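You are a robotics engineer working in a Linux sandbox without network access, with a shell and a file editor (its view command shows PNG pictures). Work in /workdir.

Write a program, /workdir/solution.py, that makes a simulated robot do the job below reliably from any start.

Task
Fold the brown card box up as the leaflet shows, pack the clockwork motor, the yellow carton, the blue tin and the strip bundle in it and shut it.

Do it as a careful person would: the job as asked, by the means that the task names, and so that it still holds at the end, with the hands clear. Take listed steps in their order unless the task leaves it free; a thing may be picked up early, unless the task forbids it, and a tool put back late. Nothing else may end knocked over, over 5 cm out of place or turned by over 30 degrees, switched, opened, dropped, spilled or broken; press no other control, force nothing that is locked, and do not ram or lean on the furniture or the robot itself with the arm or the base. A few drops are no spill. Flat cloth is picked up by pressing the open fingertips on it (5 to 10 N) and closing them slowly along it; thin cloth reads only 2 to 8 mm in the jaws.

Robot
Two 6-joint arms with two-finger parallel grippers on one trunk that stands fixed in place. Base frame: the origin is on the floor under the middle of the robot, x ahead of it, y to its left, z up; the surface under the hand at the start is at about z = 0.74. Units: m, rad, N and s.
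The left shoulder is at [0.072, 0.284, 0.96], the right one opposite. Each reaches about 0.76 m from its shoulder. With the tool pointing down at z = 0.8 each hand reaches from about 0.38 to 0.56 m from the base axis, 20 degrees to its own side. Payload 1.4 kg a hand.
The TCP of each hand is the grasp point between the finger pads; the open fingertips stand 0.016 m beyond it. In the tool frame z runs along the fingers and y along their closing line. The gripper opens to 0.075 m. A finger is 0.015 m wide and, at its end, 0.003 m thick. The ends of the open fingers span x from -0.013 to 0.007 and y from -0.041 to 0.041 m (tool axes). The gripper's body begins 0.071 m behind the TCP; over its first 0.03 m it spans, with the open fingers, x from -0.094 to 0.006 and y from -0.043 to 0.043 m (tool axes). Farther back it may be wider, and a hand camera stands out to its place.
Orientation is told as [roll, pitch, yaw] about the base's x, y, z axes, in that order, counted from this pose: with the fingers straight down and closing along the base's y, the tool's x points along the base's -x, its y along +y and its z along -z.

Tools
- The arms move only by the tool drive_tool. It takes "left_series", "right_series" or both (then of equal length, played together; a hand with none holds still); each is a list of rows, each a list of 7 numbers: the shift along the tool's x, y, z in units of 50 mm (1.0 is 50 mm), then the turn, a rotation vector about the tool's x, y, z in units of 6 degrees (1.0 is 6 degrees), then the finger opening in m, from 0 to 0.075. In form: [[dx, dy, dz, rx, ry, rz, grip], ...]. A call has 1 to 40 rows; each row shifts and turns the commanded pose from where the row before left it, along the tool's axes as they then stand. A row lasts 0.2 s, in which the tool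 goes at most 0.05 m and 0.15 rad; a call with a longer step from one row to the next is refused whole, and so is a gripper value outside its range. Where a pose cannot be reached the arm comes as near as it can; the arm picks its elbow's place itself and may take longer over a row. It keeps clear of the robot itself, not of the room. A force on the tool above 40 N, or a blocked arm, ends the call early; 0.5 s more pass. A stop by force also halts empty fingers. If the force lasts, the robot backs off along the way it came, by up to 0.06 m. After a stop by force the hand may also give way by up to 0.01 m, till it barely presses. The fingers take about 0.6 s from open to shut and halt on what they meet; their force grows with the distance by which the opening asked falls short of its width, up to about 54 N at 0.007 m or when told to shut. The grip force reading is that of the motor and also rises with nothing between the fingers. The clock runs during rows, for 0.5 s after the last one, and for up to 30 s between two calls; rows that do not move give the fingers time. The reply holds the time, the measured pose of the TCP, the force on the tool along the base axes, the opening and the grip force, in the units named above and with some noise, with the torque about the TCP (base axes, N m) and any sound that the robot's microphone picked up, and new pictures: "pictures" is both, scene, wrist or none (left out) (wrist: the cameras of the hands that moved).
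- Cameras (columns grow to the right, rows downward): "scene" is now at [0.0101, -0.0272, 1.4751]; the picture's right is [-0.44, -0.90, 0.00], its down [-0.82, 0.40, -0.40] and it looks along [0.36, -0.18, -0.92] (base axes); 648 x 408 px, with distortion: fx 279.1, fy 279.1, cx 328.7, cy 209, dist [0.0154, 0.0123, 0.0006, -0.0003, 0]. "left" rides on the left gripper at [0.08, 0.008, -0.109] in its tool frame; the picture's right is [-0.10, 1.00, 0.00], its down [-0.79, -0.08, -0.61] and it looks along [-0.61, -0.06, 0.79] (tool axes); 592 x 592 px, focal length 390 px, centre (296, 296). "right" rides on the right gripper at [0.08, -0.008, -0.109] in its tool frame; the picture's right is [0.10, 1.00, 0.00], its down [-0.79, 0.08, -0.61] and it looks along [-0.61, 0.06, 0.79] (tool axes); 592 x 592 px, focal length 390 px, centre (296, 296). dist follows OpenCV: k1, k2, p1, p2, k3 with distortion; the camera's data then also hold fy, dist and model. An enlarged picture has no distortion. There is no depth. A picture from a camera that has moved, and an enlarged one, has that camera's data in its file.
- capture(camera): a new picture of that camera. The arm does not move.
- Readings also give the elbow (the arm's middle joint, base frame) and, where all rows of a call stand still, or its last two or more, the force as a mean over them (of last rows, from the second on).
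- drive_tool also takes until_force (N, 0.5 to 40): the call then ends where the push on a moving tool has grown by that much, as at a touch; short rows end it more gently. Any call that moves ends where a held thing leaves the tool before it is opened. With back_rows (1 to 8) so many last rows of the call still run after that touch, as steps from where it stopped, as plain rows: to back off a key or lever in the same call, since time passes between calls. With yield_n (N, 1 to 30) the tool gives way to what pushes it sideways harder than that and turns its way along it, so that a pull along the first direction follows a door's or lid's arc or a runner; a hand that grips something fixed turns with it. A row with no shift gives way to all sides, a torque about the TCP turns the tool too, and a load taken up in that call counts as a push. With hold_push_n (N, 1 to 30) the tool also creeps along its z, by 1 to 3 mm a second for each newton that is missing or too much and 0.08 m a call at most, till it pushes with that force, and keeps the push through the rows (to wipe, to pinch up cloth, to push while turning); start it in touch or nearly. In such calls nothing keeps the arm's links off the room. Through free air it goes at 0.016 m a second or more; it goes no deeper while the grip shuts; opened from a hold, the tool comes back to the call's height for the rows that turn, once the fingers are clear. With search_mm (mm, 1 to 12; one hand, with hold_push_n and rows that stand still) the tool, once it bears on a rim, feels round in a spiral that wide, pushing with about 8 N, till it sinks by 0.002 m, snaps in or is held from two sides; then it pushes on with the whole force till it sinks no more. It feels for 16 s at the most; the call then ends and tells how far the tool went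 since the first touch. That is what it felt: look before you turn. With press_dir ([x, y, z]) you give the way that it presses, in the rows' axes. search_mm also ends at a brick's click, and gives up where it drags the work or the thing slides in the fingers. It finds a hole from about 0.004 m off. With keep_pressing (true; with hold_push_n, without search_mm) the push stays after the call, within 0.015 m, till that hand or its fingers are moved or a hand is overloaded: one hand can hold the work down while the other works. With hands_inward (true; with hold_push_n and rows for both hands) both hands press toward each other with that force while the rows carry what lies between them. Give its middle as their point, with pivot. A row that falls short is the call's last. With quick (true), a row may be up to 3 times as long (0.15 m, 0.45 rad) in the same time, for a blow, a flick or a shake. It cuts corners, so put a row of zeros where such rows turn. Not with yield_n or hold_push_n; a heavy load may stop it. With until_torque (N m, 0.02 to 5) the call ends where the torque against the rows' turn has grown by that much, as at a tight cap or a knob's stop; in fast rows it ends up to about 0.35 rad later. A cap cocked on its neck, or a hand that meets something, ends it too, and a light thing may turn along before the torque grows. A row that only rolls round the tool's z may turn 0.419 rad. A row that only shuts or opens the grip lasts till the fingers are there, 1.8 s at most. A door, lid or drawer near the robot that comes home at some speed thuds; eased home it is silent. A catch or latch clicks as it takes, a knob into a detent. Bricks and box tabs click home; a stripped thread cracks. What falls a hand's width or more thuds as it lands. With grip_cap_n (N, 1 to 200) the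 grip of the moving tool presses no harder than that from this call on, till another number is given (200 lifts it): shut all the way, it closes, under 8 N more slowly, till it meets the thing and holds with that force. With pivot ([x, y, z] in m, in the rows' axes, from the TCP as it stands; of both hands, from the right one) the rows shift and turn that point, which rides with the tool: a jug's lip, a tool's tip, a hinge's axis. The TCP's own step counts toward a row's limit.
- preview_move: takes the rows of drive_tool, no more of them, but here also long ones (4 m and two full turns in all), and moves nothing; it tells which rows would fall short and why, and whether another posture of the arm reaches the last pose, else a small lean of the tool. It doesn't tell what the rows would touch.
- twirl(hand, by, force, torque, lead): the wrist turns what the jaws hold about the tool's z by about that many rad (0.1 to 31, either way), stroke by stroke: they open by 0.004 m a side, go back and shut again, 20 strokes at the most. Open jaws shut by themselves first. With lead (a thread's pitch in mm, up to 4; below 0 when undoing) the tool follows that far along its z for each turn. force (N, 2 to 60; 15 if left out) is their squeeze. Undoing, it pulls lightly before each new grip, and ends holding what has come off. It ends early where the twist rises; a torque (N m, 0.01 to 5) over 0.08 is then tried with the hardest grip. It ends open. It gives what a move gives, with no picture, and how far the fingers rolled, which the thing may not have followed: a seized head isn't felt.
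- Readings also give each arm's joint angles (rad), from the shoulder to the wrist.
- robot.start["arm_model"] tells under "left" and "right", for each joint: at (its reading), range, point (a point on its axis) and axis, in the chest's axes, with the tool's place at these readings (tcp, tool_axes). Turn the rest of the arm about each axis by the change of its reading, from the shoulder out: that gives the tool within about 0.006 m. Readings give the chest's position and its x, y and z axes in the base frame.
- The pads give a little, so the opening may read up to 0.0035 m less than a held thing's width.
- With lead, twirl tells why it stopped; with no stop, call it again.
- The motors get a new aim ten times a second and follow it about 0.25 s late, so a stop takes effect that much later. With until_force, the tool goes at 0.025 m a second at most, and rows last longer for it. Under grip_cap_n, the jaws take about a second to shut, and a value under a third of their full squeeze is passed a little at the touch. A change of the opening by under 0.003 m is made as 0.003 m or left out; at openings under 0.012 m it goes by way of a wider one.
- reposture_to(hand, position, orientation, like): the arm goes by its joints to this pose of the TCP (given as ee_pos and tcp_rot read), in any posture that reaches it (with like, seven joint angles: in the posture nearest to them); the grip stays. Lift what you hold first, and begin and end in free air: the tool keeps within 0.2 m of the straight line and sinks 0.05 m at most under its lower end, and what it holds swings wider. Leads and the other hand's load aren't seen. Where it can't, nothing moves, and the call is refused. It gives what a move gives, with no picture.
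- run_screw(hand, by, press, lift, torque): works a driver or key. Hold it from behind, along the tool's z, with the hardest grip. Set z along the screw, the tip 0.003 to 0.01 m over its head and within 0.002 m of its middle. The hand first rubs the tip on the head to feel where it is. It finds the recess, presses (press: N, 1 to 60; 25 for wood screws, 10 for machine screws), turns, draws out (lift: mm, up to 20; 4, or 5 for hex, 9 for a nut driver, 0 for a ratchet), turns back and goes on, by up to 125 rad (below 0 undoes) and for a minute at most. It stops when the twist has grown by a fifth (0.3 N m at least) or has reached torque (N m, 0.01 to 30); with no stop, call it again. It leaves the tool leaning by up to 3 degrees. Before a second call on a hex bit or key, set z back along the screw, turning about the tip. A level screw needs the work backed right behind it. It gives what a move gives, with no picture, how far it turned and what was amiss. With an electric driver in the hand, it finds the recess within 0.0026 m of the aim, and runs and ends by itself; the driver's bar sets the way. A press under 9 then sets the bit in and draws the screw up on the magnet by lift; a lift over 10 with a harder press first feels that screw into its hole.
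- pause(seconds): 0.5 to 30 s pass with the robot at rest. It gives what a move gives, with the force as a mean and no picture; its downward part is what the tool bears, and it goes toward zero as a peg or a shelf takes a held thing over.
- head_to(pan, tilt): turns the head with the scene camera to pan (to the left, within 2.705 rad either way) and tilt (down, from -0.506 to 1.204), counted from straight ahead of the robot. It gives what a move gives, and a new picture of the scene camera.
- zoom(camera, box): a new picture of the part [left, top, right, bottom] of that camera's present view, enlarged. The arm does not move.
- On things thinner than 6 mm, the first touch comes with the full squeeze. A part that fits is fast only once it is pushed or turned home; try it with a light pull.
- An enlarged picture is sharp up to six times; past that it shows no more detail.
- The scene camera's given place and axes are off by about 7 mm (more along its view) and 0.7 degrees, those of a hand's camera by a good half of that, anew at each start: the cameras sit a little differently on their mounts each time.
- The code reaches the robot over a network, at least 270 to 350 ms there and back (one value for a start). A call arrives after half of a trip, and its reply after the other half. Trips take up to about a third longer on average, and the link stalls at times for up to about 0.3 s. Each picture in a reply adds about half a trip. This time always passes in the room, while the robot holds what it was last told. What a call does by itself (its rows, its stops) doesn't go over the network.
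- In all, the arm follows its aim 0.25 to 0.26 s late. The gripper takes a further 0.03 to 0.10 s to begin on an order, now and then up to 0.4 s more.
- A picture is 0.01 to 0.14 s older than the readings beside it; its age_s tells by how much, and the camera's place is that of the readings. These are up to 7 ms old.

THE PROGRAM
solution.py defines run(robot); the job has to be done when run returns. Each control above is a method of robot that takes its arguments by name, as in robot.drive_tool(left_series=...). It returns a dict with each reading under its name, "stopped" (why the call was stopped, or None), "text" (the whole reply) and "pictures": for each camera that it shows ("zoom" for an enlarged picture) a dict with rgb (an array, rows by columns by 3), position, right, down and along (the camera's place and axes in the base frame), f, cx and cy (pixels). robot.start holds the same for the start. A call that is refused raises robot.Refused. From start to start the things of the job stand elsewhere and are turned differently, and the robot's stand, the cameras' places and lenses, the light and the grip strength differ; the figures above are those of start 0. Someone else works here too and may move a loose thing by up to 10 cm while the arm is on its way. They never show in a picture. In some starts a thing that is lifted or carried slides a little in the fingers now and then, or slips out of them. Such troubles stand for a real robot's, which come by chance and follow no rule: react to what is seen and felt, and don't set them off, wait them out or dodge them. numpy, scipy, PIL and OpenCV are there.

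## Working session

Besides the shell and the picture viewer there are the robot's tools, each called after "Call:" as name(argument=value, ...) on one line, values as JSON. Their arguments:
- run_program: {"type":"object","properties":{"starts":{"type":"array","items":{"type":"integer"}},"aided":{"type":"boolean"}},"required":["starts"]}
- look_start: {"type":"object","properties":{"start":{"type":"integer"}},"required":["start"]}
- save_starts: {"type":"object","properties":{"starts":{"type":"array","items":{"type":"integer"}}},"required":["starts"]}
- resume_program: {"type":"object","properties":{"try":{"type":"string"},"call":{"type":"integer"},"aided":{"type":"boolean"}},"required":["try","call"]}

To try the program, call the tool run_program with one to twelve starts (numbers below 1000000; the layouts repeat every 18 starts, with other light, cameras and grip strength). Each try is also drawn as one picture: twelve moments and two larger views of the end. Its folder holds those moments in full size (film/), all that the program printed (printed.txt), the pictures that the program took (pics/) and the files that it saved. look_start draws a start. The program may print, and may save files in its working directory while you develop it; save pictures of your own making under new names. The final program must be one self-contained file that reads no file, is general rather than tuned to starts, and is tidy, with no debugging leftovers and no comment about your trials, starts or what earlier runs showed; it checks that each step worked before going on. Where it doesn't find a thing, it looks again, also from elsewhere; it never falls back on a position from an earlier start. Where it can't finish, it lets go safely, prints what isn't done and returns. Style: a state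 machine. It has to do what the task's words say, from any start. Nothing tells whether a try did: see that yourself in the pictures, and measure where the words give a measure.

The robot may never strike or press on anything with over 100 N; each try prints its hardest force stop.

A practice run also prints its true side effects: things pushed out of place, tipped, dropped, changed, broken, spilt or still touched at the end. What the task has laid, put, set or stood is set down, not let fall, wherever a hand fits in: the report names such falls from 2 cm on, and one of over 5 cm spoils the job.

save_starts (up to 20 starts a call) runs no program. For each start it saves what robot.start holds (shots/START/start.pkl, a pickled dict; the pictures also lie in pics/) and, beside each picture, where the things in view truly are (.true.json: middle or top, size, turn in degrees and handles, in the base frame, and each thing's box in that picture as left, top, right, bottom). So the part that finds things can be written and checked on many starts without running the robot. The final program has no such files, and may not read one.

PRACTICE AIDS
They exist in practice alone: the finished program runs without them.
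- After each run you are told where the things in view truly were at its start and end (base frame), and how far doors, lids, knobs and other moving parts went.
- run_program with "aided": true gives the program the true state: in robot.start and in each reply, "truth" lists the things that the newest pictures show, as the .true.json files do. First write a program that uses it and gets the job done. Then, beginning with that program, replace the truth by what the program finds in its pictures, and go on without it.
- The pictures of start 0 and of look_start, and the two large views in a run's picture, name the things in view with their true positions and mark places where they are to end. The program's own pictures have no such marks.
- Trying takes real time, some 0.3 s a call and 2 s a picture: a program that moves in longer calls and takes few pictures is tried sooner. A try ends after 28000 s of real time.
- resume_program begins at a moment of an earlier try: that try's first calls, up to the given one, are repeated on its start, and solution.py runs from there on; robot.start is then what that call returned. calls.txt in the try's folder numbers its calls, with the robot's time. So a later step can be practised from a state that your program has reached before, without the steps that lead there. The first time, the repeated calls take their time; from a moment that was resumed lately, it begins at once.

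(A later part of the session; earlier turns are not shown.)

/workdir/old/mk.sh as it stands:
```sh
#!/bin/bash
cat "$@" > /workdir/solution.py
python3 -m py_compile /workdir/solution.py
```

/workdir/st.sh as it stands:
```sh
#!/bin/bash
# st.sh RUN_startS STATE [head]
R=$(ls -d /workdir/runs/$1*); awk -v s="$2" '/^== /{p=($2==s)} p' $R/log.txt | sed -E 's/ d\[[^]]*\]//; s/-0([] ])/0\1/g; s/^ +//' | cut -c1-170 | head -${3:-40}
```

```bash
cd /workdir; ./st.sh 068_start16 9 60 | tail -11 | head -6; ./st.sh 068_start16 10 60 | grep -vE '^(~|s |choose)' | cut -c1-110 | sed -n '1,13p;34,44p'; echo; ./st.sh 068_start1/ 10 | cut -c1-110;  ./st.sh 068_start13 1 80 | grep -B7 -m1 'force on the' | cut -c1-110; for s in 8 0 16; do ./st.sh 068_start$s/ 4 | sed -n '3p;9,11p' | cut -c1-110; done
```

```text
. 387 l[-2 -66 2]e[3 10 -4]F[0 -2 -7]o27.8 | 0 0 -1 IW64
. 388 l[-2 -67 2]e[3 10 -3]F[0 -2 -5]o24.0 | 0 0 -1 WT89 IW74
. 389 l[-2 -72 2]e[3 6 -3]F[0 -1 0]o16.0 | -1 1 -1 WT74 IW98
. 390 l[-1 -76 3]e[4 0 -3]F[0 0 1]o8.6 | -1 1 0 FW90 WT71 IW110
. 391 l[-3 -79 101]e[2 -1 0]F[0 0 0]o30.4 | -1 1 0 
~ 392 l[26 -395 284]e[1 2 -6]F[1 0 3]o30.4 | -1 1 0 
== 10 press the tabs home call 397 t985
look 398 [372. -37. 182.]  m2 | 0 0 0 
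. 400 l[0 -72 75]e[0 0 3]F[0 0 -1] | 0 0 0 
. 401 l[5 -76 59]e[5 -4 1]F[0 0 -31] | 0 0 0 
. 402 l[4 -73 78]e[4 -1 -2]F[0 0 0] | 0 0 0 
. 403 l[5 -79 59]e[4 -2 1]F[0 0 -31] | 0 0 0 
. 404 l[4 -78 74]e[4 -1 -6]F[0 0 2] | 0 0 0 
. 405 l[19 -70 6]e[0 0 0]F[0 0 0] | 1 -8 0 
# stopped in row 15 (left hand): the force on the tool passed its limit at 113 N (the readings are from after 
!FAIL press the tabs home a move was cut short: stopped in row 15 (left hand): the force on the tool passed it
. 406 l[15 -70 79]e[1 -2 -6]F[0 0 2] | 1 -9 0 
look 409 [370. -28. 182.]  m3 | 0 0 0 
. 411 l[-1 -72 76]e[-1 0 4]F[0 0 -1] | 0 0 0 
look 440 [370. -27. 182.] FW92 WT94 IW94 m3 | 0 0 0 FW90 WT75 IW104
look 441 [370. -27. 182.]  m3 | 0 0 0 
. 443 l[0 -74 73]e[0 -2 1]F[0 0 0] | 0 0 0 
. 444 l[4 -74 57]e[4 -4 -1]F[0 0 -30] | 0 0 0 WT90 IW90
# heard: click, click
. 445 l[3 -75 76]e[3 -3 -4]F[0 0 1] | 0 0 0 
look 448 [370. -26. 182.]  m3 | 0 1 0 

== 10 press the tabs home call 228 t556
look 229 [423. -67. 186.]  m0 | 0 0 0 
choose press_tabs [0, 90] 27 0.0s
~ 230 l[1 -71 112]e[1 1 2]F[0 0 -1] | 0 0 0 
. 231 l[0 -70 77]e[0 2 5]F[0 0 -1] | 0 0 0 
. 232 l[4 -74 55]e[4 0 -3]F[0 0 -30] | 0 0 0 WT91 IW88
# heard: click, click
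. 233 l[3 -74 75]e[3 -2 -5]F[0 0 1] | 0 0 0 
~ 234 l[46 -435 290]e[-2 -1 0]F[0 0 0] | 0 0 0 
s l 2 1 0 -> 2 0 -0
look 236 [423. -67. 186.]  m0 | 0 0 0 
. 71 l[-120 3 24]e[0 -2 4]F[0 0 -1] | 0 0 0 
. 73 l[-120 4 15]e[0 -1 10]F[0 0 -18] | 0 0 0 
. 74 l[-119 4 15]e[1 0 10]F[2 1 -18] | 0 0 0 
~ 75 r[138 19 86]e[1 3 0]F[-1 -2 -3]o40.0 | 0 0 0 
. 76 r[138 16 18]e[1 0 2]F[-1 -2 -5]o40.0 | 0 0 0 
. 77 r[140 17 9]e[0 0 0]F[0 0 0]o40.0 | 0 0 0 
!ODD left [ -2.2  -0.7 -18.4] [1.0, -0.7, 0.4]
# stopped in row 3 (right hand): the force on the tool passed its limit at 40 N (the readings are from after t
choose arrange [35, 0, 90] 18 0.2s
. 152 l[141 -110 9]e[-1 -1 2]F[0 2 -3] | 2 1 0 
. 153 l[94 -55 11]e[30 -16 -4]F[-3 5 -6] | 1 2 0 NS114 NFE6
!FAIL fold the near front ear the hand was held up on its way
choose arrange [35, 0, 90] 23 0.2s
. 166 l[142 -107 8]e[-1 1 2]F[0 1 -2] | 0 2 -1 
. 167 l[97 -57 9]e[33 -19 -6]F[-2 4 -6] | -1 10 1 NS112 NFE8 FW-2
!FAIL fold the near front ear the hand was held up on its way
!choose arrange:lbody@1 [28, 0, 90] 1 0.4s
. 256 l[141 -109 6]e[1 1 -1]F[0 -1 3] | 1 0 0 
. 257 l[94 -56 8]e[32 -16 -7]F[-2 2 -2] | 0 1 0 NS110 NFE6 FW-1
!FAIL fold the near front ear the hand was held up on its wayawk: cmd. line:1: warning: command line argument `/workdir/runs/068_start1/film' is a directory: skipped
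awk: cmd. line:1: warning: command line argument `/workdir/runs/068_start1/pics' is a directory: skipped
awk: cmd. line:1: fatal: cannot open file `/workdir/runs/068_start1/state_22.txt/log.txt' for reading: Not a directory
awk: cmd. line:1: warning: command line argument `/workdir/runs/068_start8/film' is a directory: skipped
awk: cmd. line:1: warning: command line argument `/workdir/runs/068_start8/pics' is a directory: skipped
awk: cmd. line:1: fatal: cannot open file `/workdir/runs/068_start8/state_04.txt/log.txt' for reading: Not a directory
awk: cmd. line:1: warning: command line argument `/workdir/runs/068_start0/film' is a directory: skipped
awk: cmd. line:1: warning: command line argument `/workdir/runs/068_start0/pics' is a directory: skipped
awk: cmd. line:1: fatal: cannot open file `/workdir/runs/068_start0/state_15.txt/log.txt' for reading: Not a directory
awk: cmd. line:1: warning: command line argument `/workdir/runs/068_start16/film' is a directory: skipped
awk: cmd. line:1: warning: command line argument `/workdir/runs/068_start16/pics' is a directory: skipped
awk: cmd. line:1: fatal: cannot open file `/workdir/runs/068_start16/state_15.txt/log.txt' for reading: Not a directory
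```

```bash
cd /workdir && wc -l prog/*.py && cat mk.sh dry.sh st.sh ed.py
```

```text
   153 prog/1_kin.py
    97 prog/2_box.py
   264 prog/3_see.py
   115 prog/4_fit.py
   255 prog/5_arm.py
   245 prog/6_plan.py
   720 prog/7_steps.py
    94 prog/8_run.py
   152 prog/dev.py
  2095 total
#!/bin/bash
# mk.sh final | mk.sh UNTIL [RUNNO_start STATE_NO]
cd /workdir; cat prog/[1-8]_*.py > solution.py
if [ "$1" != final ]; then cat prog/dev.py >> solution.py; [ -f extra.py ] && cat extra.py >> solution.py; echo "UNTIL = $1" >> solution.py
if [ -n "$2" ]; then R=$(ls -d runs/$2*); echo "STATE = '$(cat $R/state_$(printf %02d $3).txt)'" >> solution.py; echo "$(basename $R) $(grep "^== $3 " $R/log.txt)"; else echo "STATE = None" >> solution.py; fi; fi
python3 -m py_compile solution.py
#!/bin/bash
cd /workdir; OMP_NUM_THREADS=1 W=${W:-70} python3 dry.py "$@" 2>&1 | grep -v '^The box' | tr '\n' ' ' | sed -E "s/ +/ /g; s/ ([0-9]+ t[0-9]+ n)/\n\1/g; s/ [0-9.]+s//g; s/'tray': //g"; echo
#!/bin/bash
# st.sh RUN_startS STATE [head]
R=$(ls -d /workdir/runs/$1*); awk -v s="$2" '/^== /{p=($2==s)} p' $R/log.txt | sed -E 's/ d\[[^]]*\]//; s/-0([] ])/0\1/g; s/^ +//' | cut -c1-170 | head -${3:-40}
def sub(p, old, new, n=1):
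    p='/workdir/prog/'+p; s=open(p).read(); assert s.count(old)>=1, (p, old[:60]); open(p,'w').write(s.replace(old,new) if n==0 else s.replace(old,new,n))
def between(p, a, b, new):
    p='/workdir/prog/'+p; s=open(p).read(); i=s.index(a); j=s.index(b,i); open(p,'w').write(s[:i]+new+s[j:])
```

```bash
cd /workdir && cat prog/1_kin.py prog/2_box.py
```

```text
import re
from collections import Counter, namedtuple
from contextlib import contextmanager
from functools import partial

import cv2
import numpy as np
from scipy import ndimage
from scipy.optimize import least_squares
from scipy.spatial import cKDTree
from scipy.spatial.transform import Rotation as Rot

# ---------------------------------------------------------------- arm model

HANDS = ('left', 'right')
SIDE = {'left': 1.0, 'right': -1.0}
TABLE = 0.74
UPPER, FORE, FORE_BEND, WRIST, HAND, OFFSET, TIP = 0.264, 0.2522, 0.2402, 0.0739, 0.1665, 0.044, 0.016
Q_LOW = np.array([-2.583, -1.535, 0.035, -1.535, 0.035, -2.059])
Q_HIGH = np.array([3.019, 2.059, 3.054, 1.535, 3.106, 2.059])
STIFFNESS = np.array([75.0, 75.0, 75.0, 10.5, 10.5, 10.5])
FLEX = np.array([1.0, 1.0, 1.5, 10.0, 10.0, 10.0]) / 1000
DOWN = np.diag([-1.0, 1.0, -1.0])
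X, Y, Z = np.eye(3)


def unit(v):
    v = np.asarray(v, float)
    return v / np.linalg.norm(v)


def rot(axis, angle):
    x, y, z = unit(axis)
    K = np.array([[0, -z, y], [z, 0, -x], [-y, x, 0]])
    return np.eye(3) + np.sin(angle) * K + (1 - np.cos(angle)) * K @ K


def turn(axis, degrees):
    return rot(axis, np.radians(degrees))


def rotvec(R):
    return Rot.from_matrix(R).as_rotvec()


def matrix(v):
    return Rot.from_rotvec(v).as_matrix()


def fk(hand, q):
    """Fingertip position, tool axes, and the joints' places and axes."""
    s = SIDE[hand]
    out = np.array([np.cos(q[0]), -s * np.sin(q[0]), 0.0])
    across = np.array([-out[1], out[0], 0.0])

    def link(angle):
        return out * np.sin(angle) + Z * np.cos(angle)

    shoulder = np.array([0.06, 0.3 * s, 0.96]) + 0.02 * out
    elbow = shoulder + UPPER * link(q[1])
    wrist = elbow + FORE * link(q[1] + q[2] - FORE_BEND)
    pitch = q[1] + q[2] + q[3]
    knuckle = wrist + WRIST * link(pitch)
    R = np.column_stack([link(pitch + np.pi / 2), across, link(pitch)])
    axes = [-s * Z, across, across, across, -s * R[:, 0]]
    R = R @ rot(X, -s * (q[4] - np.pi / 2)) @ rot(Z, -s * q[5])
    places = np.array([shoulder - 0.02 * out, shoulder, elbow, wrist, knuckle, knuckle])
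    return knuckle + (HAND + TIP) * R[:, 2] + OFFSET * R[:, 0], R, places, np.array(axes + [-s * R[:, 2]])


def ik(hand, p, R):
    """Joint angles for a fingertip pose and the least room left to a joint's end (below 0: out of reach)."""
    s = SIDE[hand]
    z = R[:, 2]
    knuckle = p - (HAND + TIP) * z - OFFSET * R[:, 0] - np.array([0.06, 0.3 * s, 0.96])
    azimuth = np.arctan2(knuckle[1], knuckle[0])
    out = np.array([np.cos(azimuth), np.sin(azimuth), 0.0])
    across = np.array([-out[1], out[0], 0.0])
    pitch = np.arctan2(z @ out, z[2]) % (2 * np.pi)
    lean = np.arcsin(np.clip(-z @ across, -1, 1))
    frame = np.column_stack([out * np.cos(pitch) - Z * np.sin(pitch), across, out * np.sin(pitch) + Z * np.cos(pitch)])
    rest = (frame @ rot(X, lean)).T @ R
    a = knuckle @ out - 0.02 - WRIST * np.sin(pitch)
    b = knuckle[2] - WRIST * np.cos(pitch)
    c = (a * a + b * b - UPPER ** 2 - FORE ** 2) / (2 * UPPER * FORE)
    bend = np.arccos(np.clip(c, -1, 1))
    lift = np.arctan2(a, b) - np.arctan2(FORE * np.sin(bend), UPPER + FORE * np.cos(bend))
    q = np.array([-s * azimuth, lift, bend + FORE_BEND, pitch - lift - bend - FORE_BEND, np.pi / 2 - s * lean,
                  -s * np.arctan2(rest[1, 0], rest[0, 0])])
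    return q, min((q - Q_LOW).min(), (Q_HIGH - q).min(), bend - 0.15 if c < 1 else 0.85 - c)


def jacobian(hand, q):
    p, _, places, axes = fk(hand, q)
    return np.vstack([np.cross(axes, p - places).T, axes.T])


def holding_torque(hand, q):
    """Joint torques that bear the arm's own weight."""
    p, R, places, axes = fk(hand, q)
    masses = [(1, 1.5, (places[1] + places[2]) / 2), (2, 1.0, (places[2] + places[3]) / 2),
              (3, 0.85, places[4]), (5, 0.8, p + R @ [-0.03, 0, -0.126])]
    torque = np.zeros(6)
    for last, mass, middle in masses:
        torque[:last + 1] += 9.81 * mass * np.cross(axes, middle - places)[:last + 1, 2]
    return torque


# Capsules round the links: link, two ends and radius (mm). Link 3 is the hand, link 4 a finger.
LINKS = [(0, (0, 0, 0), (0, 0, 264), 45), (0, (0, 0, 250), (0, 0, 264), 90), (1, (-61, -8, 36), (6, 5, 242), 37), (2, (0, -9, -17), (-9, 0, 8), 49),
         (2, (-69, 0, 73), (5, 0, 62), 35), (3, (-44, 0, -166), (-44, 0, -126), 28), (3, (-84, -42, -102), (-84, 42, -116), 10),
         (3, (-5, -38, -106), (-5, 38, -106), 10), (3, (83, 0, -143), (-20, 0, -144), 6), (3, (84, 0, -126), (95, 0, -140), 21),
         (4, (0, 0, -2), (0, 14, -78), 6), (4, (-6, 0, -6), (-66, 10, -84), 6)]


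def capsules(hand, q, opening):
    p, R, places, axes = fk(hand, q)
    frames = []
    for a, b in zip(places[1:4], places[2:5]):
        z = unit(b - a)
        frames.append((a, np.column_stack([np.cross(axes[1], z), axes[1], z])))
    frames.append((p, R))
    out = []
    for link, a, b, radius in LINKS:
        for m in (1, -1) if link == 4 else (1,):
            origin, M = frames[min(link, 3)]
            origin = origin + (link == 4) * m * opening / 2 * M[:, 1]
            out.append(np.r_[origin + M @ np.multiply(a, (1, m, 1)) / 1000, origin + M @ np.multiply(b, (1, m, 1)) / 1000, radius / 1000])
    return np.array(out)


def clearance(one, two):
    d1, d2 = (one[:, 3:6] - one[:, :3])[:, None], (two[:, 3:6] - two[:, :3])[None]
    r = one[:, None, :3] - two[None, :, :3]
    a, e = (d1 * d1).sum(-1), (d2 * d2).sum(-1)
    f, c, b = (d2 * r).sum(-1), (d1 * r).sum(-1), (d1 * d2).sum(-1)
    s = np.clip((b * f - c * e) / (a * e - b * b + 1e-14), 0, 1)
    t = np.clip((b * s + f) / e, 0, 1)
    s = np.clip((b * t - c) / a, 0, 1)
    return (np.linalg.norm(r + d1 * s[..., None] - d2 * t[..., None], axis=-1) - one[:, None, 6] - two[None, :, 6]).min()


def beads(parts, count=5):
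    """Capsules as rows of spheres: middles and radii."""
    t = np.linspace(0, 1, count)[:, None, None]
    return (parts[:, :3] * (1 - t) + parts[:, 3:6] * t).reshape(-1, 3), np.tile(parts[:, 6], count)


def body_clearance(parts):
    middles, radii = beads(parts[2:])
    return (np.hypot(np.maximum(middles[:, 0] - 0.165, 0), np.maximum(middles[:, 2] - 0.878, 0)) - radii).min()


# ---------------------------------------------------------------- box model
# Box axes (mm): origin on the table under the middle of the base, y toward the lid, z up.

CARD = 3.0


def mirrored(points):
    return points + [(-x, y) for x, y in points[::-1]]


def make_panels():
    """Each panel's parent, a point on its crease, the crease's axis and its outline on the flat blank."""
    panels = {
        'base': (None, (0, 0), (1, 0), mirrored([(91.5, -81.5), (91.5, 81.5)])),
        'front': ('base', (0, -81.5), (-1, 0), mirrored([(93, -136.7), (93, -81.5)])),
        'top': ('front', (0, -136.7), (-1, 0), mirrored([(89.4, -143.3), (89.4, -136.7)])),
        'inner': ('top', (0, -143.3), (-1, 0), mirrored([(33, -197), (35, -200), (66, -200), (68, -197), (87.2, -197), (89.3, -143.3)])),
        'back': ('base', (0, 81.5), (1, 0), mirrored([(92.8, 81.5), (92.8, 136.7)])),
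        'lid': ('back', (0, 136.7), (1, 0), mirrored([(88, 136.7), (88, 289.7)])),
        'flap': ('lid', (0, 289.7), (1, 0), mirrored([(83, 289.7), (70.4, 335.8)])),
    }
    side = [(91.5, -78.3), (146.8, -78.3), (146.8, 78.3), (91.5, 78.3)]
    ear = [(94.8, 78.3), (145, 78.3), (145, 118.5), (135.4, 138), (94.8, 138)]
    wing = [(87, 143.3), (97, 145.8), (106, 151.5), (113.7, 160.4), (123, 173.8), (134, 194.2), (134, 263.8), (87, 283.3)]
    for s, name in ((1, 'near'), (-1, 'far')):
        panels[name] = ('base', (s * 91.5, 0), (0, -s), [(s * x, y) for x, y in side[::s]])
        panels[name + ' back ear'] = (name, (0, 78.3), (1, 0), [(s * x, y) for x, y in ear[::s]])
        panels[name + ' front ear'] = (name, (0, -78.3), (-1, 0), [(s * x, -y) for x, y in ear[::-s]])
        panels[name + ' wing'] = ('lid', (s * 87, 0), (0, -s), [(s * x, y) for x, y in wing[::s]])
    return panels


PANELS = make_panels()


def inside(polygon, points):
    a = np.asarray(polygon, float)
    b = np.roll(a, -1, 0)
    x, y = points[:, :1], points[:, 1:2]
    crossing = ((a[:, 1] > y) != (b[:, 1] > y)) & (x < a[:, 0] + (y - a[:, 1]) * (b - a)[:, 0] / ((b - a)[:, 1] + 1e-9))
    return crossing.sum(1) % 2 == 1


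def cut_edges(name, step=5.0):
    """Points along a panel's cut edges on the flat blank, with their outward normals."""
    corners = np.array(PANELS[name][3], float)
    points, normals = [], []
    for a, b in zip(corners, np.roll(corners, -1, 0)):
        length = np.linalg.norm(b - a)
        along = (b - a) / length
        for s in np.arange(2.5, length - 2, step):
            points.append(a + s * along)
            normals.append((along[1], -along[0]))
    points, normals = np.reshape(points, (-1, 2)), np.reshape(normals, (-1, 2))
    joined = np.any([inside(panel[3], points + 0.8 * normals) for panel in PANELS.values()], 0)
    return points[~joined], normals[~joined]


EDGES = {name: cut_edges(name) for name in PANELS}


class Box:
    """Where the box stands and how far each crease is folded (degrees)."""

    def __init__(self, x, y, yaw, angles=None):
        self.pose = np.array([x, y, yaw], float)
        self.origin = np.array([x, y, TABLE])
        self.R = turn(Z, yaw)
        self.angles = dict.fromkeys(PANELS, 0.0) | (angles or {})

    def folded(self, angles):
        return Box(*self.pose, self.angles | angles)

    def at(self, x, y, z):
        return self.origin + self.R @ [x, y, z] / 1000

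    def local(self, p):
        return (p - self.origin) @ self.R * 1000

    def frame(self, name):
        """Rotation and shift that take a panel's points from the flat blank (m) to the room."""
        parent, pivot, axis, _ = PANELS[name]
        if parent is None:
            return self.R, self.origin
        R, shift = self.frame(parent)
        fold, pivot = turn([*axis, 0], self.angles[name]), np.array([*pivot, CARD / 2]) / 1000
        return R @ fold, shift + R @ (pivot - fold @ pivot)

    def on(self, name, points):
        R, shift = self.frame(name)
        return np.asarray(points, float) @ R.T / 1000 + shift

    def tool(self, yaw, about_x=0.0, about_y=0.0):
        """Tool axes: fingers down, camera on the box's +x, turned by yaw, then tilted about the box's axes."""
        return self.R @ turn(Y, about_y) @ turn(X, about_x) @ turn(Z, yaw + 180) @ DOWN
```

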